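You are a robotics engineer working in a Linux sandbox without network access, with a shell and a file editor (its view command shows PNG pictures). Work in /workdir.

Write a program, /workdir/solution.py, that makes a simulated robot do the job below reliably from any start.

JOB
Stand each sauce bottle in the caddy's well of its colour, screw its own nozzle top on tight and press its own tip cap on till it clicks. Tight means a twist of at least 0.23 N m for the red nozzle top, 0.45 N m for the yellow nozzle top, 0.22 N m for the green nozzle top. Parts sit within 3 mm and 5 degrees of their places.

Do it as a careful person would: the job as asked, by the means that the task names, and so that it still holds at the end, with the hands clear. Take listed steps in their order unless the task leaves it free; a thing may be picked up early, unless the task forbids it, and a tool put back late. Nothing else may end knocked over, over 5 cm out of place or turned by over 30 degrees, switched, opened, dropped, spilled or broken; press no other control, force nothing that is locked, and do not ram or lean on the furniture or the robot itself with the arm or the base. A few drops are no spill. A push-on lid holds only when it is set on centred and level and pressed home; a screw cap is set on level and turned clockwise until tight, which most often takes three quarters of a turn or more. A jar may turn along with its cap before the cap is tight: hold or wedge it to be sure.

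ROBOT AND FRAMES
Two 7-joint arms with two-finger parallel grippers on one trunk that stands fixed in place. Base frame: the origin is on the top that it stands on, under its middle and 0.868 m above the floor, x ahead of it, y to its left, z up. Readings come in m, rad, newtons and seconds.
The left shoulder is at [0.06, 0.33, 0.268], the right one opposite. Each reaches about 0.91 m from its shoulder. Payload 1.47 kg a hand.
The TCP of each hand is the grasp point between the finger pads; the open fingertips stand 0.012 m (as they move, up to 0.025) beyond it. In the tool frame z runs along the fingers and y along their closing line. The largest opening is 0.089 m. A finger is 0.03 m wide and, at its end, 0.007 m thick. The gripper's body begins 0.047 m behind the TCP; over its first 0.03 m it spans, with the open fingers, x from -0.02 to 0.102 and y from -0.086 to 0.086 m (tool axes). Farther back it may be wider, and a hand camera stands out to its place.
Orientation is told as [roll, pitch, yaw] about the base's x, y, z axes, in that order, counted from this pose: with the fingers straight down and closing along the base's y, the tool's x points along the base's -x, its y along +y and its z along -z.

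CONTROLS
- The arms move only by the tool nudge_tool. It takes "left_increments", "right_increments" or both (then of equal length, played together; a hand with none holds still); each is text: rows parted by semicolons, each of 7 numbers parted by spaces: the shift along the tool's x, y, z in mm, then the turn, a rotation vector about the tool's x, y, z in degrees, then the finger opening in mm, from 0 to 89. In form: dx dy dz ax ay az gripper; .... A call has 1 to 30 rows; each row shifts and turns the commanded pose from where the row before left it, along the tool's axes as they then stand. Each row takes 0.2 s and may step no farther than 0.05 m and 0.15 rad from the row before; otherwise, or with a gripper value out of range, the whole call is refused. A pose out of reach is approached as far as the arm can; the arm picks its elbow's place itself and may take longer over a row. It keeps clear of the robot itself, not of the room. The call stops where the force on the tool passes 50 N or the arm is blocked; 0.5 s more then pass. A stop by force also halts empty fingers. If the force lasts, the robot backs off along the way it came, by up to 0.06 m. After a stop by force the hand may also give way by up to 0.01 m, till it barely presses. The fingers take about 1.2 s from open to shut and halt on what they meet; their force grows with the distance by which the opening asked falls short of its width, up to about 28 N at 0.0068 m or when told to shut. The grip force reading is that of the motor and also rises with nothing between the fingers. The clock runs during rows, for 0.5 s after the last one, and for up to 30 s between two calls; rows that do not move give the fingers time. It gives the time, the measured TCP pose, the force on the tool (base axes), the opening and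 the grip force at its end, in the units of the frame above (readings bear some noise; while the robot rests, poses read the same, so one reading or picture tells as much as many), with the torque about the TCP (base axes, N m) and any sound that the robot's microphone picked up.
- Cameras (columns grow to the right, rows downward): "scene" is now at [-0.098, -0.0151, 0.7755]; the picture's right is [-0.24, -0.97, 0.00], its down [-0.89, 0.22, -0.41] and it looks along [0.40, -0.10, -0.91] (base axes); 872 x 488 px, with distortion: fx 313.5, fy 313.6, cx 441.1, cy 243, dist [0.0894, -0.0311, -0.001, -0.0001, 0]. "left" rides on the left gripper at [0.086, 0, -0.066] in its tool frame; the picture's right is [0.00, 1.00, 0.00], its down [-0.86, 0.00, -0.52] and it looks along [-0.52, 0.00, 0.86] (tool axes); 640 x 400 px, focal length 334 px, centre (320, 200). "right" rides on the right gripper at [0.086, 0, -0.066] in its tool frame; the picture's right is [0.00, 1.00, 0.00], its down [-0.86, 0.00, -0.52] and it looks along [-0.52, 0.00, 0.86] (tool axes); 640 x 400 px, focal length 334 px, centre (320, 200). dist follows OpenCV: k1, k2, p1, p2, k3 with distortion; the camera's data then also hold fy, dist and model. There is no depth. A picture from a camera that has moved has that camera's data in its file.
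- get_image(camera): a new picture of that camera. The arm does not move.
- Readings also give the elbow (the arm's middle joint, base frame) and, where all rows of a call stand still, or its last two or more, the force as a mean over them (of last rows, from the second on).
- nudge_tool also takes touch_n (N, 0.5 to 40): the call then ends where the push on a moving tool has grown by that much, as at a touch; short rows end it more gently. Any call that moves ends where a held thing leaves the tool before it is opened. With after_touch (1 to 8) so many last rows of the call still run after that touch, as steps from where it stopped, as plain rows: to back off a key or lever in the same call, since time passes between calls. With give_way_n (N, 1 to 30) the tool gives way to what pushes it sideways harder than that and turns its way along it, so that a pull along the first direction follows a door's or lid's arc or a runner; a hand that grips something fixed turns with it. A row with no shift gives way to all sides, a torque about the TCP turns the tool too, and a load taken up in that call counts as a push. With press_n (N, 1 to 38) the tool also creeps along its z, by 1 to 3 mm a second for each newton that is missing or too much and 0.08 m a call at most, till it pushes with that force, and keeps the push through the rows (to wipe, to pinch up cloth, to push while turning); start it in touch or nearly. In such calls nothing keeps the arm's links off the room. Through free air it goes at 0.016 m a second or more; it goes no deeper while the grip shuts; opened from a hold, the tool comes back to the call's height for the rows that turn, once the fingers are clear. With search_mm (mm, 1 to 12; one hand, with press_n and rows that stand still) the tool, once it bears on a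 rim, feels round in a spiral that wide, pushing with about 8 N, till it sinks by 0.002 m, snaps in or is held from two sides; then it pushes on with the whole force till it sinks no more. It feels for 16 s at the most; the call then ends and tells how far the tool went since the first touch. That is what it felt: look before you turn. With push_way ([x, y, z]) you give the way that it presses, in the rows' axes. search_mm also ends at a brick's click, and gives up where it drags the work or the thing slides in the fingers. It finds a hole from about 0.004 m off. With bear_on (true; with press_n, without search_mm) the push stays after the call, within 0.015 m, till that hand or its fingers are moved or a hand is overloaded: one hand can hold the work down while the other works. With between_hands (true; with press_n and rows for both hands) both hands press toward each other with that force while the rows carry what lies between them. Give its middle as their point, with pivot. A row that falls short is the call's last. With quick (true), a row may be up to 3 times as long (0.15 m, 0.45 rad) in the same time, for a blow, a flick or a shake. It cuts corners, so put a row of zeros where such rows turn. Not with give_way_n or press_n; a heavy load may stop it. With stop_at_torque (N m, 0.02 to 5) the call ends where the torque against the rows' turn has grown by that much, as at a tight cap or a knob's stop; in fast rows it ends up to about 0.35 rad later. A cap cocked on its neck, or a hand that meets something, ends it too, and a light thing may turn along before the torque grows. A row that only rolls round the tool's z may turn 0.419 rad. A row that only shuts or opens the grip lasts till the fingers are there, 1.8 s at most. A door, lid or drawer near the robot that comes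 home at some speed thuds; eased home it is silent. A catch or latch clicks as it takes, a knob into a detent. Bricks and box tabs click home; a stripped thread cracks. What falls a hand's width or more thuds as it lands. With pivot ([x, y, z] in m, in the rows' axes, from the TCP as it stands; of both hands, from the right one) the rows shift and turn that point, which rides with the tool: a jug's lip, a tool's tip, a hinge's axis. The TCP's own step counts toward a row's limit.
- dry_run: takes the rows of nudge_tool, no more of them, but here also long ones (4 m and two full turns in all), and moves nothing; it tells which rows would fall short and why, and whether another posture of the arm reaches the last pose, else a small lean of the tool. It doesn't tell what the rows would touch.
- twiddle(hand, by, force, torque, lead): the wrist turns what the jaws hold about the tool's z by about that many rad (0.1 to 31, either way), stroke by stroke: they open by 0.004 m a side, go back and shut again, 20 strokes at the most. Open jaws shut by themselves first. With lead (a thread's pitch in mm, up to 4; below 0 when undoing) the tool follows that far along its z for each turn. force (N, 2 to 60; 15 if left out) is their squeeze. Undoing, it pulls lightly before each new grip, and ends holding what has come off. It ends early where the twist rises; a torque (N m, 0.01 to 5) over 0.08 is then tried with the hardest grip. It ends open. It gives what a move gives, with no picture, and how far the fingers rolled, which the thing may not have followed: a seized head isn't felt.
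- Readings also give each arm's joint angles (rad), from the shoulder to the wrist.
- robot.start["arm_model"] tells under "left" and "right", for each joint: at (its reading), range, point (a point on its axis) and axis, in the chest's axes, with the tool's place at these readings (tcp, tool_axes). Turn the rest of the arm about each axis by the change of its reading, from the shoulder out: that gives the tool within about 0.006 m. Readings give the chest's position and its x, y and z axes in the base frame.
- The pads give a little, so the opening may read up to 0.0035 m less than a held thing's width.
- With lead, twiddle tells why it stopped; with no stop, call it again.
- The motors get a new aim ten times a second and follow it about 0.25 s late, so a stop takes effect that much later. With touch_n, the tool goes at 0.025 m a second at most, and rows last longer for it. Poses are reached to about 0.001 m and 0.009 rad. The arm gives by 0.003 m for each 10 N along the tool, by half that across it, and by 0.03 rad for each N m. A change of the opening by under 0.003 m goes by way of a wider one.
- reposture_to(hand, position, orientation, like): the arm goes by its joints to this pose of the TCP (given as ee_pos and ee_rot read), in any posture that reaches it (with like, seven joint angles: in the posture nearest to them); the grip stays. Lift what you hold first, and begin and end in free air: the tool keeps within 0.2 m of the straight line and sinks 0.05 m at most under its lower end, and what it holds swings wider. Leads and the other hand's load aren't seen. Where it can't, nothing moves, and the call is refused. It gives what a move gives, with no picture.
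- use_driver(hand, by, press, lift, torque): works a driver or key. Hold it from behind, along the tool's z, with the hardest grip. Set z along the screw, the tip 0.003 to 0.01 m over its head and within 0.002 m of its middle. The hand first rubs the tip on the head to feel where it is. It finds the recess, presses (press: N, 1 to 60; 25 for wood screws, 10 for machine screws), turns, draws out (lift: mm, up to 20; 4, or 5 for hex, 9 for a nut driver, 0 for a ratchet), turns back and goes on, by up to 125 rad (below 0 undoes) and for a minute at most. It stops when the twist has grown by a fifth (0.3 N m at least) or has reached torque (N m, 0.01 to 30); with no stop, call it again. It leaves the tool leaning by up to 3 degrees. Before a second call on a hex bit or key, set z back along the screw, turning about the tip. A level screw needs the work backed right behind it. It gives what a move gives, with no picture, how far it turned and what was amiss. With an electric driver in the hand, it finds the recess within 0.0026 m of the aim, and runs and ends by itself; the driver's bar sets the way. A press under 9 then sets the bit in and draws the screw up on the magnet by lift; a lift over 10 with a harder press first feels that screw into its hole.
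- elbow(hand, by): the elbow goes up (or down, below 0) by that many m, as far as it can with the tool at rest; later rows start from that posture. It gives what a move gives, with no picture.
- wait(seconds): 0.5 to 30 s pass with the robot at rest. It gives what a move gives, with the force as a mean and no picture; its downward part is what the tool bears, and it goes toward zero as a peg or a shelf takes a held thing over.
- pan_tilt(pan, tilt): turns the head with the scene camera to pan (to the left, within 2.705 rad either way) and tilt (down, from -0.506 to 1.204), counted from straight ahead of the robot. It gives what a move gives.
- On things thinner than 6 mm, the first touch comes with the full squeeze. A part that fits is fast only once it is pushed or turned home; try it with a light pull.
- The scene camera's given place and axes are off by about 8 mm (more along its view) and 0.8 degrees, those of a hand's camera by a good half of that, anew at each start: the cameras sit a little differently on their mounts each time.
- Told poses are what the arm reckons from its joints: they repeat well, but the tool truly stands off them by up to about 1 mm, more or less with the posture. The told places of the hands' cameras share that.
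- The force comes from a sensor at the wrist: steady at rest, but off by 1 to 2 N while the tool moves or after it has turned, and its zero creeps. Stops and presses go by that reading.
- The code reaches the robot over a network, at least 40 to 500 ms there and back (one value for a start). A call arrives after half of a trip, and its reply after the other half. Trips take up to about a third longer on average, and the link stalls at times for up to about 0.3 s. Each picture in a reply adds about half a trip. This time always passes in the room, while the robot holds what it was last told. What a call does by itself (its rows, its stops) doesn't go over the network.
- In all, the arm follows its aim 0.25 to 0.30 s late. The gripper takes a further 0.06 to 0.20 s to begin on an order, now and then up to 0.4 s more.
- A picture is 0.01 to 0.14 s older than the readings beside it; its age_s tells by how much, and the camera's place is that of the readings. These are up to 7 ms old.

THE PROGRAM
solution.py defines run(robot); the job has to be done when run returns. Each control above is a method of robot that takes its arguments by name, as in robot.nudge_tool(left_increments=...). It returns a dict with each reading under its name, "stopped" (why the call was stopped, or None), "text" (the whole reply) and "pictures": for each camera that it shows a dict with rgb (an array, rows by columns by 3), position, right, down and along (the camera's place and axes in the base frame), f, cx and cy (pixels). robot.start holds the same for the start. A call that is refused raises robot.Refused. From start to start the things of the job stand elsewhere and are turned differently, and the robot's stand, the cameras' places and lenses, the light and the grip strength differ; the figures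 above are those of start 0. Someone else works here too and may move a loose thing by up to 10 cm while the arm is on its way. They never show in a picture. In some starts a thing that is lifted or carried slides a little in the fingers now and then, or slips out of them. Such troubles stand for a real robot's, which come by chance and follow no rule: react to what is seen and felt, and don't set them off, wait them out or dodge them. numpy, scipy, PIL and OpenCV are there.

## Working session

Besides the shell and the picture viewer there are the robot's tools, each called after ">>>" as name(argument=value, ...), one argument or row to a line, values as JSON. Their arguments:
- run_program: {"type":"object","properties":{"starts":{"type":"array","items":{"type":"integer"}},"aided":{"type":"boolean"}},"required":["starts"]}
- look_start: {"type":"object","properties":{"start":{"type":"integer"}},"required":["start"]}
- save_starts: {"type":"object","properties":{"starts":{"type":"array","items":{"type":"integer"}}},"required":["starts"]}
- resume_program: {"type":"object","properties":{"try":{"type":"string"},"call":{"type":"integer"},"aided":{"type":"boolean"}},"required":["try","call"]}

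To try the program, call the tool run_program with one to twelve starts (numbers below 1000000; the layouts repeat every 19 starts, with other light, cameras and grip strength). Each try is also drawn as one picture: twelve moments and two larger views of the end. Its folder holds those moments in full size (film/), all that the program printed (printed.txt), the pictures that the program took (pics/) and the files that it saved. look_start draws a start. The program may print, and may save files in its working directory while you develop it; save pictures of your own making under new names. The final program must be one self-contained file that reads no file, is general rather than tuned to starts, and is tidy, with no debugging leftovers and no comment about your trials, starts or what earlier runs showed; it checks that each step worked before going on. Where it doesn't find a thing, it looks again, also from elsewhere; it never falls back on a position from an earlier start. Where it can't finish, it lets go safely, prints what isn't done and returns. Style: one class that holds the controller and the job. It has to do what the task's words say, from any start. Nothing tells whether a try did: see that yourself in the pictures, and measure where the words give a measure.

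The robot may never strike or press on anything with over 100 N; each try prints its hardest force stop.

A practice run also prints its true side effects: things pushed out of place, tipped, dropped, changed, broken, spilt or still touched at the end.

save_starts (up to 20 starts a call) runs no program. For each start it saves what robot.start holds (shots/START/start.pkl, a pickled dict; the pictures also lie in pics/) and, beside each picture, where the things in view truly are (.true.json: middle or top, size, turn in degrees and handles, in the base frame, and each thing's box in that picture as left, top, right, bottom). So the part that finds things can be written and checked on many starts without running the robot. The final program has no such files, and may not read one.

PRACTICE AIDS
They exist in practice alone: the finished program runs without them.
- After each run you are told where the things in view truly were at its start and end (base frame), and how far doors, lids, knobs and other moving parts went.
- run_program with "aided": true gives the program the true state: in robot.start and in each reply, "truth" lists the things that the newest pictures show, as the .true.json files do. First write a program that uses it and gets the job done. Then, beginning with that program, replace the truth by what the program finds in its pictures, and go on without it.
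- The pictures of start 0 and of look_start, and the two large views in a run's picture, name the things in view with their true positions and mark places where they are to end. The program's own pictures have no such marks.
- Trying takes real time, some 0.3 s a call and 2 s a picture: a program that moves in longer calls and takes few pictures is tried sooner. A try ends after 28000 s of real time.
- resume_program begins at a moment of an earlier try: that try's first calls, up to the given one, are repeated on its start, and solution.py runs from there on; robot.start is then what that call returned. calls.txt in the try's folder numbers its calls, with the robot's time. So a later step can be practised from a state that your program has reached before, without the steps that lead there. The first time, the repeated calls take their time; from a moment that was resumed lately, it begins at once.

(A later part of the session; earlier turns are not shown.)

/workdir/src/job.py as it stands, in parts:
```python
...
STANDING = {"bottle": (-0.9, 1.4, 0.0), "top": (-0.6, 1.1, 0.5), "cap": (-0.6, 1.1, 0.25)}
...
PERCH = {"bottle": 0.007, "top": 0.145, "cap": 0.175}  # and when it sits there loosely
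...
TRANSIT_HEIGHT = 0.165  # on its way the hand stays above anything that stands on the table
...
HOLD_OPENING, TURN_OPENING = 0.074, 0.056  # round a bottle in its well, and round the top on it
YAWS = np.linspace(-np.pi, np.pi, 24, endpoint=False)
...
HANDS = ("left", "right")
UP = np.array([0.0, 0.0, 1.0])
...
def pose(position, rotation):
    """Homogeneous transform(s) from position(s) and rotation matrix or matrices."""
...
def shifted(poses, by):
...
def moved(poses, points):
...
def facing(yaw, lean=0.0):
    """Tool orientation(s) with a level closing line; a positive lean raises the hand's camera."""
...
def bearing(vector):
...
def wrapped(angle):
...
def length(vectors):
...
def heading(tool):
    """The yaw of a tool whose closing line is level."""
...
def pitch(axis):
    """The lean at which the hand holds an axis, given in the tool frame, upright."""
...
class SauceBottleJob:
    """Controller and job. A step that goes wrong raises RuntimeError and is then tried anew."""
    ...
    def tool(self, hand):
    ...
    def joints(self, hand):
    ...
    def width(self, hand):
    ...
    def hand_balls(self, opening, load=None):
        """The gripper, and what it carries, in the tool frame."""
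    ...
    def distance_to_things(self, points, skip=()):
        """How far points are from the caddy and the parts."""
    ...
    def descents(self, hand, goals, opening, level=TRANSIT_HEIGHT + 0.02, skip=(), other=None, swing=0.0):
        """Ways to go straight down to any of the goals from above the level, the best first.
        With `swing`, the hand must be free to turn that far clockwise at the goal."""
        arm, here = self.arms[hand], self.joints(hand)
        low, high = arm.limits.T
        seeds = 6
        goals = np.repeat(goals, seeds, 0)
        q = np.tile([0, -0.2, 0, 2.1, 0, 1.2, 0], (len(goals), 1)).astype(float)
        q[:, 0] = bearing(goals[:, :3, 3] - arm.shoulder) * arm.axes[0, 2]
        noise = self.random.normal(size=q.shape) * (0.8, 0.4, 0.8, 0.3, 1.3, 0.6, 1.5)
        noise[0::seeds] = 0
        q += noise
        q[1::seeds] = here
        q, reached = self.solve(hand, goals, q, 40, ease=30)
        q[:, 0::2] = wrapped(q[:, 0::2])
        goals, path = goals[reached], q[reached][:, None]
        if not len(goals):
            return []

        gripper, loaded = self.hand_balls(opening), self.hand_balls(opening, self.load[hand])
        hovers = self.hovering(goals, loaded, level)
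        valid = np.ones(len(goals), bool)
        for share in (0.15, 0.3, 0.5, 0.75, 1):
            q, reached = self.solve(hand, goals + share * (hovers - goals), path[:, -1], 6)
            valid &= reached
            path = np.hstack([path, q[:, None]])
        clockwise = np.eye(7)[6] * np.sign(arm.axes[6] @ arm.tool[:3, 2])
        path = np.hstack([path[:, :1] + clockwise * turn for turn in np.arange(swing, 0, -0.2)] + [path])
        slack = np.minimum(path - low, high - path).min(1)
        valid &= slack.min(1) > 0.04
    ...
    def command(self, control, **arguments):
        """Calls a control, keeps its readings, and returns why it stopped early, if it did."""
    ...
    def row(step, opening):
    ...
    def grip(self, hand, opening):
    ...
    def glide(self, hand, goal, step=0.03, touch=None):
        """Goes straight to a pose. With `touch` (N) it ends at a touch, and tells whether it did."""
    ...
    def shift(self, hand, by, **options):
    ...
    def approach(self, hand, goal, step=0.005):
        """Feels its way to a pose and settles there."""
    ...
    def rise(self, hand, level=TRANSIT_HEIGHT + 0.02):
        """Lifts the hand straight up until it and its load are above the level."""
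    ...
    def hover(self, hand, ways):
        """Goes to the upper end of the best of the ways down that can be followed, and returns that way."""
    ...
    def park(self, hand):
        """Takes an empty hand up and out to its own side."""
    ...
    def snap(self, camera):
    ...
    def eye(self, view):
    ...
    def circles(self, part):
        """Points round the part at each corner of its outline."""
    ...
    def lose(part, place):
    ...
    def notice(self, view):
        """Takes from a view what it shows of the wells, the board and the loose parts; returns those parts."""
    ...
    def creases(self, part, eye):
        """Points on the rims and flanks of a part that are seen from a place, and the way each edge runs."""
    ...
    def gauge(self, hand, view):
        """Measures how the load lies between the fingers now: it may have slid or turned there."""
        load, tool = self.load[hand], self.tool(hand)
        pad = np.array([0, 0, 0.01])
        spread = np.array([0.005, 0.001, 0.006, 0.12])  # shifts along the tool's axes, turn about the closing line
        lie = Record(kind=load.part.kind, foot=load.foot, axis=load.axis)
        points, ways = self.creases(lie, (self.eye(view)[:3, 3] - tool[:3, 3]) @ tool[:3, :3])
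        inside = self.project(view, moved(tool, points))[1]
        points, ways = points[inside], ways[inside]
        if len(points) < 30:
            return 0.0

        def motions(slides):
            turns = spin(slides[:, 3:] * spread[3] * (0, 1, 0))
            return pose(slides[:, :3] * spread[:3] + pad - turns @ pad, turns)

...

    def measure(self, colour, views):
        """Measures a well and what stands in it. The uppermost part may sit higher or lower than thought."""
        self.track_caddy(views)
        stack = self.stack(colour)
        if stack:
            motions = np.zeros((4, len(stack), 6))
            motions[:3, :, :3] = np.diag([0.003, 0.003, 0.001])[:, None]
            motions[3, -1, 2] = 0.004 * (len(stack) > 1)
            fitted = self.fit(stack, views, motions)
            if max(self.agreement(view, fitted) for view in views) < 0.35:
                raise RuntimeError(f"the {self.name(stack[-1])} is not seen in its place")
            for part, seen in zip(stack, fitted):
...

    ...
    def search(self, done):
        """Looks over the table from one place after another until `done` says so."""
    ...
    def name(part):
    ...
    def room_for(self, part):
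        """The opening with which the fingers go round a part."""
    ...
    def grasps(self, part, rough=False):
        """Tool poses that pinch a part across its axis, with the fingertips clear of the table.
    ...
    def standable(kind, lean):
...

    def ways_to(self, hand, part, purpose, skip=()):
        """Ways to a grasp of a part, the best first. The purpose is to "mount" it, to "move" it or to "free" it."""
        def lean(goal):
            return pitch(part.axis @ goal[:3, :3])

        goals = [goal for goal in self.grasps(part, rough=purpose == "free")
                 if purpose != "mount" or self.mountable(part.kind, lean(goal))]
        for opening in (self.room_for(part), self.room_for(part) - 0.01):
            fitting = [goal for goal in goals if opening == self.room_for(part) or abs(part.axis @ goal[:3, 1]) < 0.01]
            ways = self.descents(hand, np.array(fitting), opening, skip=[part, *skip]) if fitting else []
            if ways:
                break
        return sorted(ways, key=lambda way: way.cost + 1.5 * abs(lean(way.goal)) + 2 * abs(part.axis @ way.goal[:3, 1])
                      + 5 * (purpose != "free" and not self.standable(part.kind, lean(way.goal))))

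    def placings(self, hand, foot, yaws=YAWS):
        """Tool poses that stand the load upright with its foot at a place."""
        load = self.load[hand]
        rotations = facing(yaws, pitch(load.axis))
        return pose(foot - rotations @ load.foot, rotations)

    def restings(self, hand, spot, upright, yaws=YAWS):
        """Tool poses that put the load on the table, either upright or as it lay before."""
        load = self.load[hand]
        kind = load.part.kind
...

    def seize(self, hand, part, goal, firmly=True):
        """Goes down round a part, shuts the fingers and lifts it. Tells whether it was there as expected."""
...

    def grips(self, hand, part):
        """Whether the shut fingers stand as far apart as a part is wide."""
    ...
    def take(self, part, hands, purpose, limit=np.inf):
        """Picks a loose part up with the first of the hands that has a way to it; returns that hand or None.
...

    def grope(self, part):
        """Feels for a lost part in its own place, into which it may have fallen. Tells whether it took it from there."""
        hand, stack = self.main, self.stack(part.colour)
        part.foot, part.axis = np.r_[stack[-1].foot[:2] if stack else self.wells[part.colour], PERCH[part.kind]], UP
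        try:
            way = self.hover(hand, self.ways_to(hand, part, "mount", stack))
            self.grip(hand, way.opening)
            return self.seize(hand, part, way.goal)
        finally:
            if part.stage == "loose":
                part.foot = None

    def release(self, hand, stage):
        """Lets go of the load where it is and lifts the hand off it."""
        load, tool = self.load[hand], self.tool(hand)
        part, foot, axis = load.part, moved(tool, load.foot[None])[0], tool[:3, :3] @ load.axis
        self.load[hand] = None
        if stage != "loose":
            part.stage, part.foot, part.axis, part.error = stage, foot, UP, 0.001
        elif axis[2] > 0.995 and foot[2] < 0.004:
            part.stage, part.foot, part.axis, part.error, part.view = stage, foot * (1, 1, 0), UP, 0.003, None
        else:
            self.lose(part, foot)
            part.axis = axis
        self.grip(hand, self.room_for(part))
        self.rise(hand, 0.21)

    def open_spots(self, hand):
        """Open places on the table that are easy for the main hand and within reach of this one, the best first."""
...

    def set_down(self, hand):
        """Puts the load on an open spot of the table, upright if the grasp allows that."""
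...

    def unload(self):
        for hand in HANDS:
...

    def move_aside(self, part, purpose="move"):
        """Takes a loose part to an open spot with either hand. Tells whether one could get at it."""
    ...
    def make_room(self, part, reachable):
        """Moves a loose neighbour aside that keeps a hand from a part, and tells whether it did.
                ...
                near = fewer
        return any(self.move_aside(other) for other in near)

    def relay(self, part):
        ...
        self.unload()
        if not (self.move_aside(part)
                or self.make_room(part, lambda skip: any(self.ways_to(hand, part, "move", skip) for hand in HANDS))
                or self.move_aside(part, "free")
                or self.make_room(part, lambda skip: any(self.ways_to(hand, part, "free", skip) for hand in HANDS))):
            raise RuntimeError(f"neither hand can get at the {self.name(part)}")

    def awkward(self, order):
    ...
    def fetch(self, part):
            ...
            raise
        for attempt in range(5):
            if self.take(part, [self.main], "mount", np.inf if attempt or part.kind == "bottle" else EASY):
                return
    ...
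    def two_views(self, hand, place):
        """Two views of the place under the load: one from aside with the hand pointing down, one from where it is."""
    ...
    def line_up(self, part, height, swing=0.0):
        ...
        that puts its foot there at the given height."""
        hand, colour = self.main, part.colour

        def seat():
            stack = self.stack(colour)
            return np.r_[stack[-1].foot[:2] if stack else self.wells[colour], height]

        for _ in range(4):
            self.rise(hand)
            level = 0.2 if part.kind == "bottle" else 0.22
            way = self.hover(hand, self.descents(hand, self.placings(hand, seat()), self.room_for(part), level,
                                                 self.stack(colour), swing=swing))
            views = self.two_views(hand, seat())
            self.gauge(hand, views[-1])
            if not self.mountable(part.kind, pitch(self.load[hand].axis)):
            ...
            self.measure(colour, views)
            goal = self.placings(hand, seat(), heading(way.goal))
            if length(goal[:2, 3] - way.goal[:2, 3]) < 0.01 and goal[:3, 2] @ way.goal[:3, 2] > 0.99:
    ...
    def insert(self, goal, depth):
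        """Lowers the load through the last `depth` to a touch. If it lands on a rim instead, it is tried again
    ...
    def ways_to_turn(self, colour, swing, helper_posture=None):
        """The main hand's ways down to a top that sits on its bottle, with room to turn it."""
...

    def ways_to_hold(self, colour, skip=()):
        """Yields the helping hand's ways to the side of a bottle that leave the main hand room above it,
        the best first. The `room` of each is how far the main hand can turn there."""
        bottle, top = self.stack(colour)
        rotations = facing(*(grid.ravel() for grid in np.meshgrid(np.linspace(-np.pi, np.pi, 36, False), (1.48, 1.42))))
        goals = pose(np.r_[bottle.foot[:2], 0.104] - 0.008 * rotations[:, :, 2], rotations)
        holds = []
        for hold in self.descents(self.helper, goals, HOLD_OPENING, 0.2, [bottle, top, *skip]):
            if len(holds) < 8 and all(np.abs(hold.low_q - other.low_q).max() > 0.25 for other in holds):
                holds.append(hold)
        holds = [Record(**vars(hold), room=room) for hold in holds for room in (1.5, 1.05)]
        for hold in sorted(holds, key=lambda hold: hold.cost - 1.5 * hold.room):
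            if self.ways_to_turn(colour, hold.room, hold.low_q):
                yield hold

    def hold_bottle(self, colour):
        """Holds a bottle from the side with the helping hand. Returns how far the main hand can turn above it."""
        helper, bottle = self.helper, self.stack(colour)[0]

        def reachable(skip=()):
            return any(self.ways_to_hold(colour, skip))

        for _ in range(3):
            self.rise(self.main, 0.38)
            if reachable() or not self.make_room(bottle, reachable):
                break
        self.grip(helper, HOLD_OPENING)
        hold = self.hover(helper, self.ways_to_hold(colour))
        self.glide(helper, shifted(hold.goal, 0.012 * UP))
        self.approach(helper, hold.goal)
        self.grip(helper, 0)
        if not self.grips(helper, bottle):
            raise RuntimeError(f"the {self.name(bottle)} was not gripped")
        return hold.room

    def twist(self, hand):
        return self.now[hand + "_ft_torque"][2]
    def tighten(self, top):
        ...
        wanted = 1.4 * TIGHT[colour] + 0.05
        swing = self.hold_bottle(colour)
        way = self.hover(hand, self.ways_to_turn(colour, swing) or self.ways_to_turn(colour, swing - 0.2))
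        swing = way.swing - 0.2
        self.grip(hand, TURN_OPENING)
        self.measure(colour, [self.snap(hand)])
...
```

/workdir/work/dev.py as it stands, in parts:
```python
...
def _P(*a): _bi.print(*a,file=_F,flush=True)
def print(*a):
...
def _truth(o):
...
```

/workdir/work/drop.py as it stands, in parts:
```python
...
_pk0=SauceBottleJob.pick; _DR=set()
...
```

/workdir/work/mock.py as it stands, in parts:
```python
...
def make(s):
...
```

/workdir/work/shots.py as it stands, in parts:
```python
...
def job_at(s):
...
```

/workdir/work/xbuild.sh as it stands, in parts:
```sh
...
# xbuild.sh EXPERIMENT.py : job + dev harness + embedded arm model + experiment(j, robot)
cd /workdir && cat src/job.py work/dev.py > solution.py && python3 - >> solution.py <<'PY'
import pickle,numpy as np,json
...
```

```bash
cd /workdir && grep -n -B7 'slipped out' runs/028_start41/out.txt | cut -c1-300 | grep -v seen; echo; grep -n -B4 'slipped out' runs/028_start62/out.txt | tail -22 | cut -c1-300
```

```text
61-  53 pic right
63-  54 [84.1|168] r 6r [5.4, -0.8, 26.6, 0.1, -0.1, -0.2] g36 touch_n=5 -> [0.3554, -0.3488, 0.0306] [0.002, -0.201, -3.137] F[-0.3, 0.3, -0.4] T[-0.05, -0.04, 0.02] w0.0357 q[-0.05, -0.01, -0.0, 2.7, -0.02, 0.65, -0.04] 
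64-  55 [85.6|171] r 1r [0.0, 0.0, 0.0, 0.0, 0.0, 0.0] g0  -> [0.3554, -0.3488, 0.0308] [0.002, -0.201, -3.137] F[-0.5, 0.2, -0.1] T[-0.04, -0.07, 0.02] w0.0168 q[-0.05, -0.01, -0.0, 2.7, -0.02, 0.66, -0.04] 
65-  56 [87.8|175] r 8r [-36.9, 0.4, -181.3, 0.0, 0.0, 0.0] g0  -> [0.3539, -0.3489, 0.2165] [0.002, -0.201, -3.137] F[-0.1, 0.0, -0.1] T[-0.01, -0.02, 0.0] w0.0168 q[-0.05, -0.42, -0.0, 2.46, -0.01, 1.31, -0.05]  INHAND [2, 0, 20] tilt 0
66-!!!!! DROP green tip cap [ 0.3539 -0.3489  0.2165] [-0.  0.  0.]
67-  57 [90.7|177] r 6r [0.0, 0.0, 0.0, 0.0, 0.0, 0.0] g0  -> [0.3539, -0.3489, 0.2164] [0.002, -0.201, -3.137] F[-0.6, 0.1, 0.0] T[-0.02, -0.09, 0.0] w0.0 q[-0.05, -0.42, -0.0, 2.46, -0.02, 1.31, -0.05]  heard: thud INHAND [39, 0, 202] tilt 0
68:##### Trouble: the green tip cap slipped out.
--
163-  142 [240.8|463] r 8r [111.1, 0.6, -147.9, 0.0, 0.0, 0.0] g0  -> [0.179, -0.4485, 0.2176] [0.004, 0.646, -0.782] F[-0.3, -0.5, 0.0] T[0.05, -0.04, -0.06] w0.0168 q[0.35, -0.86, -0.95, 2.5, -0.32, 1.84, -2.54]  INHAND [-9, 0, 20] tilt 0
164-== set_down right (call 142, cpu 38)
165-  143 [243.0|466] r repost dq=0.004 -> [0.1165, -0.6009, 0.2172] [0.0, 0.644, -2.096] F[0.4, -0.2, 0.3] T[-0.01, 0.06, 0.05] w0.0168 q[0.04, -1.24, -1.25, 2.25, -0.48, 1.75, -1.77]  INHAND [-9, 1, 21] tilt 0
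166-  146 pic right
167-     gauge [-12.89  -0.    29.32] pitch 36.9 agree 0.54 score 0.46 red tip cap: err [0.2 1.4 1. ] true [0.12, -0.596, 0.195] tilt 0
169-  147 [252.1|483] r 18r [-104.8, 0.0, 138.8, 0.0, 0.1, 0.0] g0 touch_n=5 -> [0.117, -0.6014, 0.0662] [0.0, 0.642, -2.093] F[-0.2, -0.4, -0.4] T[0.08, -0.05, 0.0] w0.0 q[0.07, -1.31, -1.62, 2.39, -0.79, 1.5, -1.85] STOP stopped in row 17 (right hand): the held thing left the tool; the commanded p
170:##### Trouble: the red tip cap slipped out.
--
358-  324 [563.2|1148] r 14r [12.9, -0.5, 66.1, 0.0, 0.1, 0.0] g72 touch_n=5 -> [0.186, -0.0941, 0.1085] [0.0, -0.202, -2.356] F[0.1, 0.6, -0.5] T[-0.08, 0.03, 0.02] w0.072 q[0.77, -0.36, 0.28, 2.73, 0.18, 0.96, 0.12] 
359-  325 [564.2|1150] r 2r [-0.1, -0.6, 0.3, 0.0, 0.0, 0.0] g72  -> [0.1848, -0.0938, 0.1082] [0.002, -0.202, -2.356] F[0.2, 0.1, -0.2] T[-0.01, 0.02, 0.0] w0.072 q[0.77, -0.36, 0.28, 2.73, 0.18, 0.96, 0.13] 
360-  326 [566.2|1152] r 1r [0.0, 0.0, 0.0, 0.0, 0.0, 0.0] g0  -> [0.1849, -0.0938, 0.1083] [0.0, -0.202, -2.356] F[0.3, 0.0, 0.0] T[-0.01, 0.05, 0.0] w0.0516 q[0.77, -0.36, 0.28, 2.73, 0.18, 0.96, 0.12] 
361-  327 [568.5|1156] r 8r [-37.1, 0.0, -181.2, 0.0, 0.0, 0.0] g0  -> [0.1844, -0.094, 0.2938] [0.0, -0.202, -2.356] F[-0.1, -0.2, -0.1] T[0.04, -0.02, 0.0] w0.0516 q[0.75, -0.58, 0.22, 2.33, 0.15, 1.58, 0.13]  INHAND [6, 0, 35] tilt 0
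362-== line_up yellow sauce bottle (call 327, cpu 71)
363-  328 [570.9|1160] r repost dq=0.003 -> [0.2865, -0.1785, 0.3083] [0.002, -0.203, -2.098] F[-0.3, -0.2, 0.2] T[0.03, -0.04, 0.01] w0.0 q[0.65, -0.55, 0.0, 2.29, -0.08, 1.59, -0.38] STOP stopped (right hand): the held thing left the tool; the commanded pose is now the measured one heard: thud INH
364:##### Trouble: the yellow sauce bottle slipped out.
--
553-  506 pic right
555-  507 [889.0|1696] r 15r [-51.2, -1.7, 50.7, -0.0, -0.1, -0.1] g72 touch_n=5 -> [0.1702, -0.1894, 0.1058] [0.0, 0.803, 1.831] F[0.3, 0.2, -0.1] T[-0.02, 0.03, -0.03] w0.0723 q[0.4, -0.29, 0.97, 2.71, -0.16, 1.31, 2.67] 
556-  508 [891.0|1698] r 1r [0.0, 0.0, 0.0, 0.0, 0.0, 0.0] g0  -> [0.1707, -0.1896, 0.1059] [-0.002, 0.801, 1.831] F[0.1, 0.0, 0.3] T[-0.01, 0.0, -0.03] w0.0519 q[0.4, -0.3, 0.97, 2.71, -0.17, 1.31, 2.67] 
557-  509 [893.2|1701] r 8r [132.8, -0.3, -128.8, 0.0, 0.0, 0.0] g0  -> [0.1714, -0.1899, 0.2914] [-0.002, 0.801, 1.831] F[0.5, 0.0, -0.7] T[-0.04, 0.03, -0.06] w0.0519 q[0.52, -0.67, 0.7, 2.41, -0.17, 1.85, 2.29]  INHAND [-20, 0, 27] tilt 0
558-!!!!! DROP red sauce bottle [ 0.1714 -0.1899  0.2914] [0.0189 0.0164 0.    ]
559-  510 [896.2|1704] r 6r [-30.5, -89.9, -31.3, 0.0, 0.0, 0.0] g0  -> [0.2473, -0.1244, 0.2903] [0.007, 0.799, 1.836] F[0.3, 0.2, 0.1] T[-0.01, 0.02, -0.04] w0.0 q[0.33, -0.3, 0.81, 2.16, -0.32, 1.78, 2.39]  heard: thud INHAND [-141, 38, 167] tilt 0
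560:##### Trouble: the red sauce bottle slipped out.
--
608-  555 [971.0|1826] r 11r [0.3, 0.0, 54.9, -0.1, -0.1, -0.1] g62 touch_n=5 -> [0.2262, 0.0349, 0.0265] [0.0, -0.007, -2.087] F[0.3, 0.0, 0.2] T[0.0, 0.06, 0.0] w0.0621 q[1.13, 0.18, 0.02, 2.5, -0.01, 0.47, 0.1] 
609-  556 [972.1|1829] r 2r [0.7, -0.3, -0.1, 0.0, 0.0, 0.0] g62  -> [0.2267, 0.0364, 0.0266] [0.0, -0.005, -2.087] F[0.3, 0.1, 0.3] T[-0.01, 0.04, 0.0] w0.0621 q[1.13, 0.19, 0.02, 2.49, -0.01, 0.47, 0.1] 
610-  557 [974.0|1832] r 1r [0.0, 0.0, 0.0, 0.0, 0.0, 0.0] g0  -> [0.2267, 0.0363, 0.0265] [0.0, -0.005, -2.087] F[0.4, -0.1, 0.3] T[0.01, 0.07, 0.0] w0.0423 q[1.13, 0.19, 0.02, 2.49, -0.01, 0.47, 0.1] 
611-  558 [976.3|1837] r 8r [-0.9, 0.0, -185.0, 0.0, 0.0, 0.0] g0  -> [0.2264, 0.0364, 0.2117] [0.0, -0.005, -2.087] F[0.3, -0.3, -0.2] T[0.04, 0.06, -0.01] w0.0423 q[1.09, -0.2, 0.05, 2.3, 0.01, 1.05, 0.08]  INHAND [-1, 0, 2] tilt 0
612-!!!!! DROP red nozzle top [0.2264 0.0364 0.2117] [ 0.005  -0.0109  0.    ]
613-  559 [979.2|1841] r 6r [-28.2, 38.9, 0.1, 0.0, 0.0, 0.0] g0  -> [0.2458, -0.0073, 0.2114] [0.002, -0.005, -2.087] F[0.0, -0.1, -0.1] T[0.01, 0.01, -0.01] w0.0 q[1.05, -0.3, -0.0, 2.4, -0.0, 1.05, -0.0]  INHAND [11, -15, 186] tilt 0
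614:##### Trouble: the red nozzle top slipped out.
--
732-  670 [1194.7|2176] r 8r [-17.7, 1.8, 12.1, 0.2, 0.2, 0.2] g0 touch_n=3 -> [0.081, -0.6164, 0.0339] [-0.016, 1.004, -0.798] F[0.1, -0.5, 0.0] T[0.04, 0.01, -0.05] w0.0168 q[-0.3, 0.83, -0.93, 2.14, 0.15, 1.4, 2.46]  INHAND [-11, 0, 18] tilt 180
733-  671 [1197.1|2182] r 8r [163.8, -1.7, -104.2, 0.0, 0.0, 0.0] g0  -> [0.0801, -0.6164, 0.2283] [-0.014, 1.004, -0.798] F[0.3, -0.1, -0.2] T[0.02, 0.04, 0.0] w0.0168 q[0.0, 0.41, -1.31, 2.05, -0.17, 1.82, 2.5]  INHAND [-11, 0, 17] tilt 180
734-  672 [1198.9|2184] r repost dq=0.012 -> [0.1425, -0.6597, 0.228] [-0.002, 1.003, -0.525] F[-0.2, 0.1, 0.0] T[-0.02, -0.02, 0.0] w0.0168 q[-0.03, 0.53, -1.15, 1.89, -0.18, 1.8, 2.38]  INHAND [-11, 0, 18] tilt 180
735-  675 pic right
736-     gauge [-14.51  -0.    19.83] pitch -125.8 agree 0.32 score 0.50 red tip cap: err [ -1.    0.1 -14. ] true [0.135, -0.655, 0.209] tilt 180
738-  676 [1203.7|2190] r 18r [-145.9, 0.3, 92.1, -0.0, -0.1, -0.1] g0 touch_n=5 -> [0.1418, -0.6599, 0.1793] [-0.002, 1.003, -0.525] F[0.4, -0.4, -0.5] T[0.06, 0.07, -0.05] w0.0 q[-0.07, 0.61, -1.09, 1.95, -0.11, 1.69, 2.39] STOP stopped in row 6 (right hand): the held thing left the tool; the comm
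739:##### Trouble: the red tip cap slipped out.

786-  725 [1547.7|2624] r 18r [-144.4, 0.1, 95.3, -0.0, -0.1, -0.1] g0 touch_n=5 -> [0.2513, -0.7185, 0.0588] [0.0, 0.998, -2.356] F[-0.1, 0.3, -0.1] T[-0.01, -0.01, -0.03] w0.0156 q[-1.56, 0.64, 0.1, 1.86, 0.66, 1.44, -2.62]  INHAND [-13, -1, 13] tilt 180
787-  726 [1550.2|2629] r 8r [-19.1, 0.0, 12.2, 0.1, -0.1, -0.1] g0 touch_n=3 -> [0.2516, -0.7183, 0.0359] [-0.002, 0.998, -2.356] F[0.0, 0.0, 0.0] T[0.0, 0.0, 0.01] w0.0156 q[-1.58, 0.69, 0.13, 1.85, 0.65, 1.4, -2.63]  INHAND [-12, -1, 13] tilt 180
788-  727 [1553.0|2634] r 8r [164.0, -0.2, -105.7, 0.0, 0.0, 0.0] g0  -> [0.2516, -0.7182, 0.2309] [-0.002, 0.998, -2.358] F[-0.2, -0.3, -0.3] T[0.04, -0.04, 0.01] w0.0 q[-1.61, 0.34, 0.12, 1.79, 0.67, 1.74, -2.41]  heard: thud INHAND [-108, 9, 231] tilt 76
789:##### Trouble: the red tip cap slipped out.
--
939-  863 pic right
940-     gauge [-19.61   0.    22.79] pitch -126.5 agree 0.15 score 0.53 red tip cap: err [ -0.3   0.1 -19.9] true [0.255, -0.685, 0.215] tilt 180
941-     seen right 
942-  864 [1834.8|3023] r 18r [-145.5, -0.0, 92.7, 0.1, -0.1, 0.1] g0 touch_n=5 -> [0.264, -0.6854, 0.0613] [0.002, 1.002, 0.002] F[-0.1, 0.2, -0.3] T[-0.02, 0.03, 0.02] w0.0099 q[-0.45, 0.67, -0.3, 1.82, -0.44, 1.48, 2.61]  INHAND [-38, -1, 32] tilt 170
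943:##### Trouble: the red tip cap slipped out.
--
1052-  967 pic right
1053-     gauge [-21.2   -0.    17.48] pitch -124.5 agree 0.44 score 0.48 red tip cap: err [  0.9  -0.1 -21. ] true [0.071, -0.67, 0.217] tilt 178
1054-     seen right 
1055-  968 [2079.3|3365] r 18r [-143.7, -0.2, 97.6, 0.0, 0.2, 0.0] g0 touch_n=5 -> [0.0709, -0.6694, 0.0944] [0.0, 0.99, 3.142] F[-0.2, -0.3, 0.1] T[0.03, -0.02, 0.04] w0.0 q[-2.27, 0.2, 0.22, 2.44, 0.86, 1.25, -2.64] STOP stopped in row 16 (right hand): the held thing left the tool; the commanded p
1056:##### Trouble: the red tip cap slipped out.
--
1235-     gauge [-22.54  -0.    20.91] pitch -125.5 agree 0.42 score 0.60 red tip cap: err [ -0.8  -0.  -22.8] true [0.301, -0.715, 0.218] tilt 177
1236-     seen right 
1237-  1137 [2472.6|3921] r 18r [-145.5, 0.3, 93.0, -0.1, -0.3, -0.1] g0 touch_n=5 -> [0.3061, -0.7131, 0.0623] [0.0, 0.997, 0.265] F[0.4, -0.1, -0.3] T[0.0, 0.06, -0.02] w0.0156 q[-0.26, 0.72, -0.45, 1.8, -0.49, 1.35, 2.45]  INHAND [-13, 0, 14] tilt 178
1238-  1138 [2475.0|3924] r 8r [-17.9, -0.2, 12.0, -0.4, 0.3, 0.2] g0 touch_n=3 -> [0.3067, -0.7128, 0.0466] [-0.002, 0.995, 0.257] F[-0.3, 0.1, -0.5] T[-0.03, 0.02, -0.01] w0.0 q[-0.29, 0.75, -0.42, 1.79, -0.49, 1.34, 2.47] STOP stopped in row 8 (right hand): the held thing left the tool; the comma
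1239:##### Trouble: the red tip cap slipped out.
```

```bash
cd /workdir && cat > work/slips.py <<'E'
import re,glob,sys,numpy as np
tot={}
for d in sorted(glob.glob('runs/02[3-9]_start*')+glob.glob('runs/03*_start*')):
    try: L=open(d+'/out.txt').read().split('\n')
    except: continue
    cur=None; ev=[]; n=0
    for i,l in enumerate(L):
        m=re.match(r'== pick (\w+) (\w+ \w+ \w+)',l)
        if m: cur=dict(name=m.group(2),last=None,t0=None,drop=False,lean=None); continue
        if cur is None: continue
        if l.startswith('!!!!! DROP'): cur=None; continue
        m=re.match(r'\s+(\d+) \[([\d.]+)\|\d+\] \w (.*?) -> \[(.*?)\] \[(.*?)\]',l); h=re.search(r'INHAND \[(.*?)\] tilt (\d+)',l)
        if m and h:
            v=np.array(h.group(1).split(','),float); t=float(m.group(2))
            if cur['t0'] is None: cur['t0']=t; cur['lean']=float(m.group(5).split(',')[1]); n+=1; k=(cur['name'].split()[-1],abs(cur['lean'])>0.4); tot[k]=tot.get(k,0)+1; cur['v0']=v
            if cur['last'] is not None and np.abs(v-cur['last']).max()>=3 and 'press_n' not in l and not ('touch_n=3' in l and 'force on the tool changed' in l) and np.abs(v).max()<70: ev.append(f"   slide {cur['name']} lean {cur['lean']:.2f} call {m.group(1)} +{t-cur['t0']:.0f}s {cur['last']}->{v} {m.group(3)[:50]}")
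            cur['last']=v
        if 'slipped out' in l: ev.append(f"   SLIP {cur['name']} lean {cur['lean']} {cur.get('v0')} {L[i-1][:70]}"); cur=None
    if ev: print(d,n); print('\n'.join(ev))
print(tot)
E
python work/slips.py
```

```text
runs/024_start11 12
   SLIP green sauce bottle lean 0.0 [ 0.  0. 36.]   60 [112.8|208] r repost dq=0.047 -> [0.3226, -0.1583, 0.3775] [0.13,
runs/024_start13 14
   SLIP red nozzle top lean 0.004 [ -8.   4. 196.]   412 [888.2|1359] r 8r [0.4, -0.9, -185.0, 0.0, 0.0, 0.0] g0  -> [0.1
runs/026_start21 21
   SLIP green sauce bottle lean 0.007 [-57. -95. 267.]   397 [591.8|976] r 8r [0.0, -1.3, -185.0, 0.0, 0.0, 0.0] g0  -> [0.22
   slide red sauce bottle lean -0.20 call 715 +2s [ 6.  0. 35.]->[ 5.  0. 39.] repost dq=0.005
   slide red sauce bottle lean -0.20 call 725 +12s [ 5.  0. 39.]->[ 7.  0. 43.] 6r [22.9, 0.4, 131.2, -0.1, 3.7, 0.2] g0 
   SLIP red tip cap lean 1.002 [-12.   0.  18.]   886 [1429.4|2370] r repost dq=0.635 -> [0.2831, -0.5866, 0.1998] [-0
runs/026_start9 12
   slide green tip cap lean 0.00 call 204 +3s [ 0.  0. 17.]->[ 2.  0. 29.] repost dq=0.051
runs/027_start21 14
   slide red sauce bottle lean -0.20 call 798 +3s [ 7.  0. 41.]->[11.  0. 45.] repost dq=0.044
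   slide red sauce bottle lean -0.20 call 800 +4s [11.  0. 45.]->[ 9.  0. 48.] repost dq=0.080
   slide red nozzle top lean 0.00 call 867 +3s [1. 0. 2.]->[2. 0. 8.] repost dq=0.057
   slide red nozzle top lean 0.00 call 873 +8s [2. 0. 8.]->[2. 0. 5.] repost dq=0.047
runs/027_start41 15
   SLIP yellow sauce bottle lean -0.185 [ 29.   0. 172.]   364 [599.4|1090] r 8r [-36.9, 0.7, -181.3, 0.0, 0.0, 0.0] g0  -> [0.
runs/027_start46 18
   SLIP green tip cap lean 0.648 [-8.  0. 21.]   63 [106.8|210] r repost dq=0.010 -> [0.0563, -0.6012, 0.2173] [0.0, 
runs/027_start50 12
   slide green sauce bottle lean -0.60 call 124 +7s [17.  0. 30.]->[20.  0. 31.] repost dq=0.016
runs/028_start38 16
   slide yellow nozzle top lean 0.00 call 345 +12s [0. 0. 2.]->[ 1.  0. -1.] repost dq=0.077
runs/028_start41 20
   slide red tip cap lean 0.65 call 147 +11s [-9.  1. 21.]->[-18.  -3.  59.] 18r [-104.8, 0.0, 138.8, 0.0, 0.1, 0.0] g0 touch_n
   SLIP red tip cap lean 0.646 [-9.  0. 20.]   147 [252.1|483] r 18r [-104.8, 0.0, 138.8, 0.0, 0.1, 0.0] g0 touch_n
   SLIP yellow sauce bottle lean -0.202 [ 6.  0. 35.]   328 [570.9|1160] r repost dq=0.003 -> [0.2865, -0.1785, 0.3083] [0.0
   slide yellow sauce bottle lean -0.20 call 379 +6s [-28.   0.  15.]->[-31.   0.  14.] repost dq=0.006
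   SLIP red tip cap lean 1.003 [-11.   0.  17.]   676 [1203.7|2190] r 18r [-145.9, 0.3, 92.1, -0.0, -0.1, -0.1] g0 tou
runs/028_start60 16
   slide red nozzle top lean 0.00 call 491 +3s [0. 1. 1.]->[ 1.  0. 12.] repost dq=0.016
runs/028_start61 14
   slide red sauce bottle lean -0.20 call 430 +8s [ 7.  0. 35.]->[ 9.  0. 38.] repost dq=0.025
runs/028_start62 26
   slide green nozzle top lean -0.00 call 168 +19s [0. 0. 0.]->[ 0.  0. -4.] 7r [-0.4, -1.4, 61.2, 0.4, 0.2, -0.3] g0 touch_n=5
   SLIP red tip cap lean 0.999 [-10.   0.  18.]   647 [1389.2|2413] r 18r [-144.5, 0.1, 94.5, 0.0, 0.2, 0.0] g0 touch_
   SLIP red tip cap lean 0.998 [-12.   0.  16.]   727 [1553.0|2634] r 8r [164.0, -0.2, -105.7, 0.0, 0.0, 0.0] g0  -> [
   slide red tip cap lean 1.00 call 864 +81s [-11.   0.  18.]->[-38.  -1.  32.] 18r [-145.5, -0.0, 92.7, 0.1, -0.1, 0.1] g0 touch_
   SLIP red tip cap lean 1.004 [-12.   0.  18.]   864 [1834.8|3023] r 18r [-145.5, -0.0, 92.7, 0.1, -0.1, 0.1] g0 touc
   slide red tip cap lean 1.00 call 901 +33s [-11.   0.  17.]->[-13.   0.  14.] 8r [163.2, -0.5, -106.6, 0.0, 0.0, 0.0] g0 
   slide red tip cap lean 1.00 call 963 +189s [-13.   0.  14.]->[-12.   0.  11.] 8r [163.1, -0.2, -107.0, 0.0, 0.0, 0.0] g0 
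   SLIP red tip cap lean 0.996 [-12.   0.  17.]   968 [2079.3|3365] r 18r [-143.7, -0.2, 97.6, 0.0, 0.2, 0.0] g0 touch
   slide red tip cap lean 1.00 call 1138 +299s [-13.   0.  14.]->[-41.  -2.   8.] 8r [-17.9, -0.2, 12.0, -0.4, 0.3, 0.2] g0 touch_n=
   SLIP red tip cap lean 1.004 [-12.   0.  17.]   1138 [2475.0|3924] r 8r [-17.9, -0.2, 12.0, -0.4, 0.3, 0.2] g0 touch
{('cap', True): 98, ('bottle', False): 120, ('top', False): 203, ('cap', False): 214, ('bottle', True): 41, ('top', True): 60}
```

```bash
cd /workdir && python - <<'E'
s=open('src/job.py').read()
def rep(a,b):
    global s
    assert s.count(a)==1,(s.count(a),a); s=s.replace(a,b)
a=s.index("    def ways_to(self, hand, part, purpose, skip=()):"); b=s.index("    def placings(self")
s=s[:a]+'''    def ways_to(self, hand, part, purpose, skip=()):
        """Ways to a grasp of a part, the best first. From the most exacting to the least, the purpose is
        to "mount" it, to "stand" it up, to "move" it as it lies, or to "free" it from a corner."""
        suits = {"mount": self.mountable, "stand": self.standable}.get(purpose)

        def lean(goal):
            return pitch((part.axis if suits else UP) @ goal[:3, :3])

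        def skew(goal):
            return abs(part.axis @ goal[:3, 1])

        goals = [goal for goal in self.grasps(part, rough=purpose == "free") if not suits or suits(part.kind, lean(goal))]
        level = max(TRANSIT_HEIGHT, self.circles(part)[..., 2].max()) + 0.02
        ways = (self.descents(hand, goals, self.room_for(part), level, [part, *skip])
                or self.descents(hand, [goal for goal in goals if skew(goal) < 0.01],
                                 self.room_for(part) - 0.01, level, [part, *skip]))
        return sorted(ways, key=lambda way: way.cost + 1.5 * abs(lean(way.goal)) + 2 * skew(way.goal))

'''+s[b:]
rep('''        arm, here = self.arms[hand], self.joints(hand)
        low, high = arm.limits.T
        seeds = 6
''','''        if not len(goals):
            return []
        arm, here = self.arms[hand], self.joints(hand)
        low, high = arm.limits.T
        seeds = 6
''')
a=s.index("    def restings(self"); b=s.index("    def seize(self")
s=s[:a]+'''    def restings(self, hand, spot, righted, yaws=YAWS):
        """Tool poses that put the load on the table: as it lay before, or righted as far as the hand can lean."""
        load = self.load[hand]
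        low, high, _ = STANDING[load.part.kind]
        halfway = (low + high) / 2
        lean = np.clip(wrapped(pitch(load.axis) - halfway) + halfway, low, high) if righted else load.lean
        points = self.circles(self.carried(hand, np.eye(4))).reshape(-1, 3)
        gripper, upward = self.hand_balls(self.width(hand)), facing(0, lean)[2]
        lowest = min((points @ upward).min(), (gripper[:, :3] @ upward - gripper[:, 3]).min() - 0.001)
        rotations = facing(yaws, lean)
        return pose((spot - rotations @ points.mean(0)) * (1, 1, 0) - lowest * UP, rotations)

    def carried(self, hand, tool):
        """The load as it lies when the tool is at this pose."""
        load = self.load[hand]
        return Record(kind=load.part.kind, foot=moved(tool, load.foot[None])[0], axis=tool[:3, :3] @ load.axis)

'''+s[b:]
rep('''        lie = Record(kind=load.part.kind, foot=load.foot, axis=load.axis)
        points, ways = self.creases(lie, (self.eye(view)[:3, 3] - tool[:3, 3]) @ tool[:3, :3])
''','''        points, ways = self.creases(self.carried(hand, np.eye(4)), (self.eye(view)[:3, 3] - tool[:3, 3]) @ tool[:3, :3])
''')
a=s.index("    def grope(self"); b=s.index("    def open_spots(self")
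s=s[:a]+'''    def grope(self, part):
        """Feels for a lost part in its own place, into which it may have fallen. Tells whether it took it from there."""
        hand, stack = self.main, self.stack(part.colour)
        part.foot, part.axis, part.error = self.place_for(part, PERCH[part.kind]), UP, 0.001
        try:
            self.park(self.helper)
            way = self.hover(hand, self.ways_to(hand, part, "mount", stack))
            self.grip(hand, way.opening)
            return self.seize(hand, part, way.goal)
        except self.failures:
            part.foot = None
            return False

    def release(self, hand, stage):
        """Lets go of the load where it is and lifts the hand off it."""
        part, left = self.load[hand].part, self.carried(hand, self.tool(hand))
        self.load[hand] = None
        if stage != "loose":
            part.stage, part.foot, part.axis, part.error = stage, left.foot, UP, 0.001
        elif left.axis[2] > 0.995 and left.foot[2] < 0.004:
            part.stage, part.foot, part.axis, part.error, part.view = stage, left.foot * (1, 1, 0), UP, 0.003, None
        else:
            self.lose(part, left.foot)
            part.axis = left.axis
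        self.grip(hand, self.room_for(part))
        self.rise(hand, 0.21)

'''+s[b:]
a=s.index("    def set_down(self"); b=s.index("    def unload(self")
s=s[:a]+'''    def ways_to_rest(self, hand):
        """Yields open spots for the load, whether it is righted there, and the ways down to them. What cannot
        be stood up from this grasp is best laid so that it can from the next; what stood on its head is tipped over."""
        load, spots = self.load[hand], self.open_spots(hand)
        lean, opening = pitch(load.axis), self.room_for(load.part)
        if load.firm and (self.standable(load.part.kind, lean) or np.cos(lean - load.lean) < -0.9):
            for spot in spots:
                yield spot, True, self.descents(hand, self.restings(hand, spot, True), opening)
        for choosy in (True, False):
            for spot in spots:
                goals = [goal for goal in self.restings(hand, spot, False, YAWS[::2])
                         if not choosy or self.ways_to(self.main, self.carried(hand, goal), "stand")]
                yield spot, False, self.descents(hand, goals, opening)

    def set_down(self, hand):
        """Puts the load on an open spot of the table."""
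        load = self.load[hand]

        def taken(spot):
            return self.distance_to_things(spot) < self.shapes[load.part.kind].radius + 0.01

        self.rise(hand)
        for spot, righted, ways in self.ways_to_rest(hand):
            if not ways or taken(spot):
                continue
            self.hover(hand, ways)
            view = self.snap(hand)
            if righted and load.part.kind != "cap":
                self.gauge(hand, view)
            self.notice(view)
            goal = self.restings(hand, spot, righted, heading(self.tool(hand)))
            if not taken(spot) and (self.glide(hand, shifted(goal, 0.015 * UP), step=0.01, touch=5)
                                    or self.glide(hand, shifted(goal, -0.06 * UP), step=0.003, touch=3)):
                return self.release(hand, "loose")
        raise RuntimeError(f"there is no place to set the {self.name(load.part)} down")

'''+s[b:]
rep('''    def move_aside(self, part, purpose="move"):''','''    def move_aside(self, part, purpose):''')
rep('''any(self.move_aside(other) for other in near)''','''any(self.move_aside(other, "move") for other in near)''')
rep('''        if not (self.move_aside(part)
                or self.make_room(part, lambda skip: any(self.ways_to(hand, part, "move", skip) for hand in HANDS))
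                or self.move_aside(part, "free")
                or self.make_room(part, lambda skip: any(self.ways_to(hand, part, "free", skip) for hand in HANDS))):
            raise RuntimeError(f"neither hand can get at the {self.name(part)}")
''','''        for purpose in ("stand", "move", "free"):
            def reachable(skip):
                return any(self.ways_to(hand, part, purpose, skip) for hand in HANDS)

            if self.move_aside(part, purpose) or (purpose != "stand" and self.make_room(part, reachable)):
                return
        raise RuntimeError(f"neither hand can get at the {self.name(part)}")
''')
rep('''        for attempt in range(5):
            if self.take(part, [self.main], "mount"''','''        for attempt in range(7):
            if self.take(part, [self.main], "mount"''')
rep('''        hand, colour = self.main, part.colour

        def seat():
            stack = self.stack(colour)
            return np.r_[stack[-1].foot[:2] if stack else self.wells[colour], height]

        for _ in range(4):
            self.rise(hand)
            level = 0.2 if part.kind == "bottle" else 0.22
            way = self.hover(hand, self.descents(hand, self.placings(hand, seat()), self.room_for(part), level,
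                                                 self.stack(colour), swing=swing))
            views = self.two_views(hand, seat())
''','''        hand, colour = self.main, part.colour
        level = 0.2 if part.kind == "bottle" else 0.22
        for _ in range(4):
            self.rise(hand)
            place = self.place_for(part, height)
            way = self.hover(hand, self.descents(hand, self.placings(hand, place), self.room_for(part), level,
                                                 self.stack(colour), swing=swing))
            views = self.two_views(hand, place)
''')
rep('''self.placings(hand, seat(), heading(way.goal))''','''self.placings(hand, self.place_for(part, height), heading(way.goal))''')
rep('''    def measure(self, colour, views):''','''    def place_for(self, part, height):
        """The point at this height over a part's well, or over what stands in it."""
        stack = self.stack(part.colour)
        return np.r_[stack[-1].foot[:2] if stack else self.wells[part.colour], height]

    def measure(self, colour, views):''')
a=s.index("    def ways_to_hold(self"); b=s.index("    def twist(self")
s=s[:a]+'''    def ways_to_hold(self, colour, skip=()):
        """A few of the helping hand's ways to the side of a bottle that leave the main hand room above it,
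        the best first."""
        bottle, top = self.stack(colour)
        rotations = facing(*(grid.ravel() for grid in np.meshgrid(np.linspace(-np.pi, np.pi, 36, False), (1.48, 1.42))))
        goals = pose(np.r_[bottle.foot[:2], 0.104] - 0.008 * rotations[:, :, 2], rotations)
        holds, good = [], {}
        for hold in self.descents(self.helper, goals, HOLD_OPENING, 0.2, [bottle, top, *skip]):
            if len(holds) < 8 and all(np.abs(hold.low_q - other.low_q).max() > 0.25 for other in holds):
                holds.append(hold)
        choices = [(hold.cost - 1.5 * swing, index, swing) for index, hold in enumerate(holds) for swing in (1.5, 1.05)]
        for _, index, swing in sorted(choices):
            if len(good) < 3 and index not in good and self.ways_to_turn(colour, swing, holds[index].low_q):
                good[index] = holds[index]
        return list(good.values())

    def hold_bottle(self, colour):
        """Holds a bottle from the side with the helping hand."""
        helper, bottle = self.helper, self.stack(colour)[0]
        for _ in range(3):
            self.rise(self.main, 0.38)
            holds = self.ways_to_hold(colour)
            if holds or not self.make_room(bottle, lambda skip: self.ways_to_hold(colour, skip)):
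                break
        self.grip(helper, HOLD_OPENING)
        hold = self.hover(helper, holds)
        self.glide(helper, shifted(hold.goal, 0.012 * UP))
        self.approach(helper, hold.goal)
        self.grip(helper, 0)
        if not self.grips(helper, bottle):
            raise RuntimeError(f"the {self.name(bottle)} was not gripped")

'''+s[b:]
rep('''        swing = self.hold_bottle(colour)
        way = self.hover(hand, self.ways_to_turn(colour, swing) or self.ways_to_turn(colour, swing - 0.2))
''','''        self.hold_bottle(colour)
        ways = [way for swing in (1.5, 1.15, 0.8) for way in self.ways_to_turn(colour, swing)]
        way = self.hover(hand, sorted(ways, key=lambda way: way.cost - 2.5 * way.swing))
''')
open('src/job.py','w').write(s)
E
python -m py_compile src/job.py && grep -n "def carried\|carried(" src/job.py
```

```text
902:        points, ways = self.creases(self.carried(hand, np.eye(4)), (self.eye(view)[:3, 3] - tool[:3, 3]) @ tool[:3, :3])
975:        def carried(points, x):
979:            self.wells = {colour: carried(centre, x) for colour, centre in self.wells.items()}
982:                    part.foot = np.r_[carried(part.foot[:2], x), part.foot[2]]
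994:            return np.hstack([self.ring_offsets(view, pixels, carried(centre, x)) for view, pixels, centre in edges])
1168:        points = self.circles(self.carried(hand, np.eye(4))).reshape(-1, 3)
1174:    def carried(self, hand, tool):
1260:        part, left = self.load[hand].part, self.carried(hand, self.tool(hand))
1305:                         if not choosy or self.ways_to(self.main, self.carried(hand, goal), "stand")]
```

```bash
cd /workdir && python - <<'E'
import pickle
LAY=pickle.load(open('work/lay.pkl','rb'))
key={s:[round(x,3) for x in LAY[s]['red sauce bottle']['centre'][:2]] for s in range(19)}
open('work/drop2.py','w').write('''
# ---- dev only: directed mishaps by layout
_KEY=%r
_SCN={0:{'green sauce bottle':'seat','yellow tip cap':'seat'},1:{'green nozzle top':'seat','yellow sauce bottle':'slide'},2:{'green tip cap':'seat','red nozzle top':'seat'},3:{'green sauce bottle':'slide','red sauce bottle':'seat'}}
def _scn(j):
    if not hasattr(j,'_s'):
        c=np.array(_truth(j.robot.start)['red sauce bottle']['centre'][:2]); j._s=_SCN.get(min(_KEY,key=lambda k:length(c-_KEY[k])))
    return j._s
_pk2=SauceBottleJob.pick
def _pk3(j,h,part,way,firmly):
    if not _scn(j): return _pk2(j,h,part,way,firmly)
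    ok=_pk0(j,h,part,way,firmly)
    if ok and _scn(j).get(j.name(part))=='slide':
        _scn(j)[j.name(part)]=None; _P('!!!!! SLIDE'); _bi.print('SLIDE',j.name(part)); l=j.load[h]
        j.glide(h,shifted(j.tool(h),(way.goal[2,3]-j.tool(h)[2,3])*UP)); j.load[h]=None; j.grip(h,0.07); j.shift(h,0.04*UP); j.grip(h,0); j.shift(h,0.12*UP); j.load[h]=l
    return ok
SauceBottleJob.pick=_pk3
_ap0=SauceBottleJob.approach
def _ap1(j,h,goal,step=0.005):
    _ap0(j,h,goal,step); l=j.load[h]
    if l and _scn(j) and _scn(j).get(j.name(l.part))=='seat':
        _scn(j)[j.name(l.part)]=None; _P('!!!!! DROP at seat'); _bi.print('DROP at seat',j.name(l.part)); j.shift(h,-0.014*UP); w=j.width(h)+0.008; z=np.zeros(6); up=np.r_[j.tool(h)[2,:3]*0.02,0,0,0]
        j.command('nudge_tool',**{h+'_increments':'; '.join([j.row(z,w)]*3+[j.row(up,w)]*3+[j.row(z,0)])})
SauceBottleJob.approach=_ap1
'''%key)
E
cat src/job.py work/dev.py work/drop.py work/drop2.py > solution.py && python -m py_compile solution.py && cp src/job.py work/job_v7.py && cat > work/t26.py <<'E'
import sys; sys.path.insert(0,'work')
from shots import *
S=load('028_start48'); s=[x for x in S if x['n']>419][0]; j,v,im=job_at(s); j.board_distance=make(10).board_distance
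l=j.load['right']; l.lean=pitch(j.tool('right')[2,:3]); print(l.part.kind,l.foot,l.axis,l.lean,pitch(l.axis))
t=time.time()
for spot,r,ways in j.ways_to_rest('right'):
    print(spot,r,len(ways),[int(np.degrees(bearing(j.carried('right',w.goal).axis))) for w in ways[:8]],round(time.time()-t,1),flush=True)
    if time.time()-t>25: break
S=load('028_start62'); s=[x for x in S if x['n']>565][0]; j,v,im=job_at(s); j.board_distance=make(5).board_distance
p=j.load['right'].part; j.load['right']=None; p.foot=np.array([0.12,-0.6,0.0202]); p.axis=-UP; p.stage='loose'
for pur in ('stand','move'):
    w=j.ways_to('right',p,pur); print(pur,len(w),[round(float(pitch(x.goal[2,:3])),2) for x in w[:6]])
p.foot,p.axis=j.place_for(p,PERCH['cap']),UP; print(len(j.ways_to('right',p,'mount',j.stack('red'))))
t=time.time(); j.parts['cap','yellow'].stage='loose'; j.parts['cap','yellow'].foot=None; print(len(j.ways_to_hold('yellow')),time.time()-t)
E
python work/t26.py
```

```text
top [0.02 0.   0.01] [-0.95  0.    0.32] 0.19199999999999998 -1.8981998706179037
[0.3  0.03 0.  ] False 35 [-60, -120, -120, -120, -60, -120, -60, -150] 0.8
[0.3  0.09 0.  ] False 43 [-90, -90, -120, -90, -150, -120, -150, -90] 1.5
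[0.24 0.05 0.  ] False 60 [-90, -60, -120, -30, -30, -120, -30, -120] 2.1
[0.24 0.11 0.  ] False 49 [-60, -30, -90, -120, -90, -90, 0, 0] 2.8
[0.3  0.15 0.  ] False 50 [-90, -60, -120, -60, -90, -90, -60, -150] 3.3
[0.18 0.03 0.  ] False 50 [-30, -30, -60, -120, -30, -90, -90, -30] 4.0
[0.18 0.09 0.  ] False 46 [-60, -60, -30, 0, 0, -60, -90, 0] 4.6
[0.3  0.21 0.  ] False 37 [-60, -90, -120, -60, -60, -90, -90, -30] 5.2
[ 0.19 -0.57  0.  ] False 51 [-60, -90, -90, -90, -90, -120, -120, -90] 5.7
[ 0.13 -0.58  0.  ] False 59 [-90, -60, -120, -90, -120, -30, -120, -120] 6.3
[0.3  0.03 0.  ] False 62 [-90, -60, -120, -30, -60, -90, 0, -120] 6.4
[0.3  0.09 0.  ] False 57 [-90, -60, -90, -120, -30, -60, -90, -60] 6.5
[0.24 0.05 0.  ] False 59 [-90, -60, -120, -30, -120, 0, -30, -90] 6.6
[0.24 0.11 0.  ] False 59 [-60, -60, -90, -30, -120, -90, -90, 0] 6.8
[0.3  0.15 0.  ] False 56 [-90, -90, -90, -120, -120, -60, -120, -60] 6.9
[0.18 0.03 0.  ] False 59 [-30, -60, -120, -60, -30, -120, -120, -90] 7.0
[0.18 0.09 0.  ] False 56 [-90, -60, -30, -30, -90, -30, 0, -90] 7.1
[0.3  0.21 0.  ] False 63 [-60, -90, -120, -120, -120, -90, -60, -90] 7.3
[ 0.19 -0.57  0.  ] False 55 [-60, -90, -90, -120, -90, -90, -120, -30] 7.4
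[ 0.13 -0.58  0.  ] False 53 [-90, -60, -120, -90, -60, -120, -120, -150] 7.5
stand 0 []
move 1055 [-0.2, -0.2, -0.2, -0.2, -0.2, -0.2]
134
3 2.512183427810669
```

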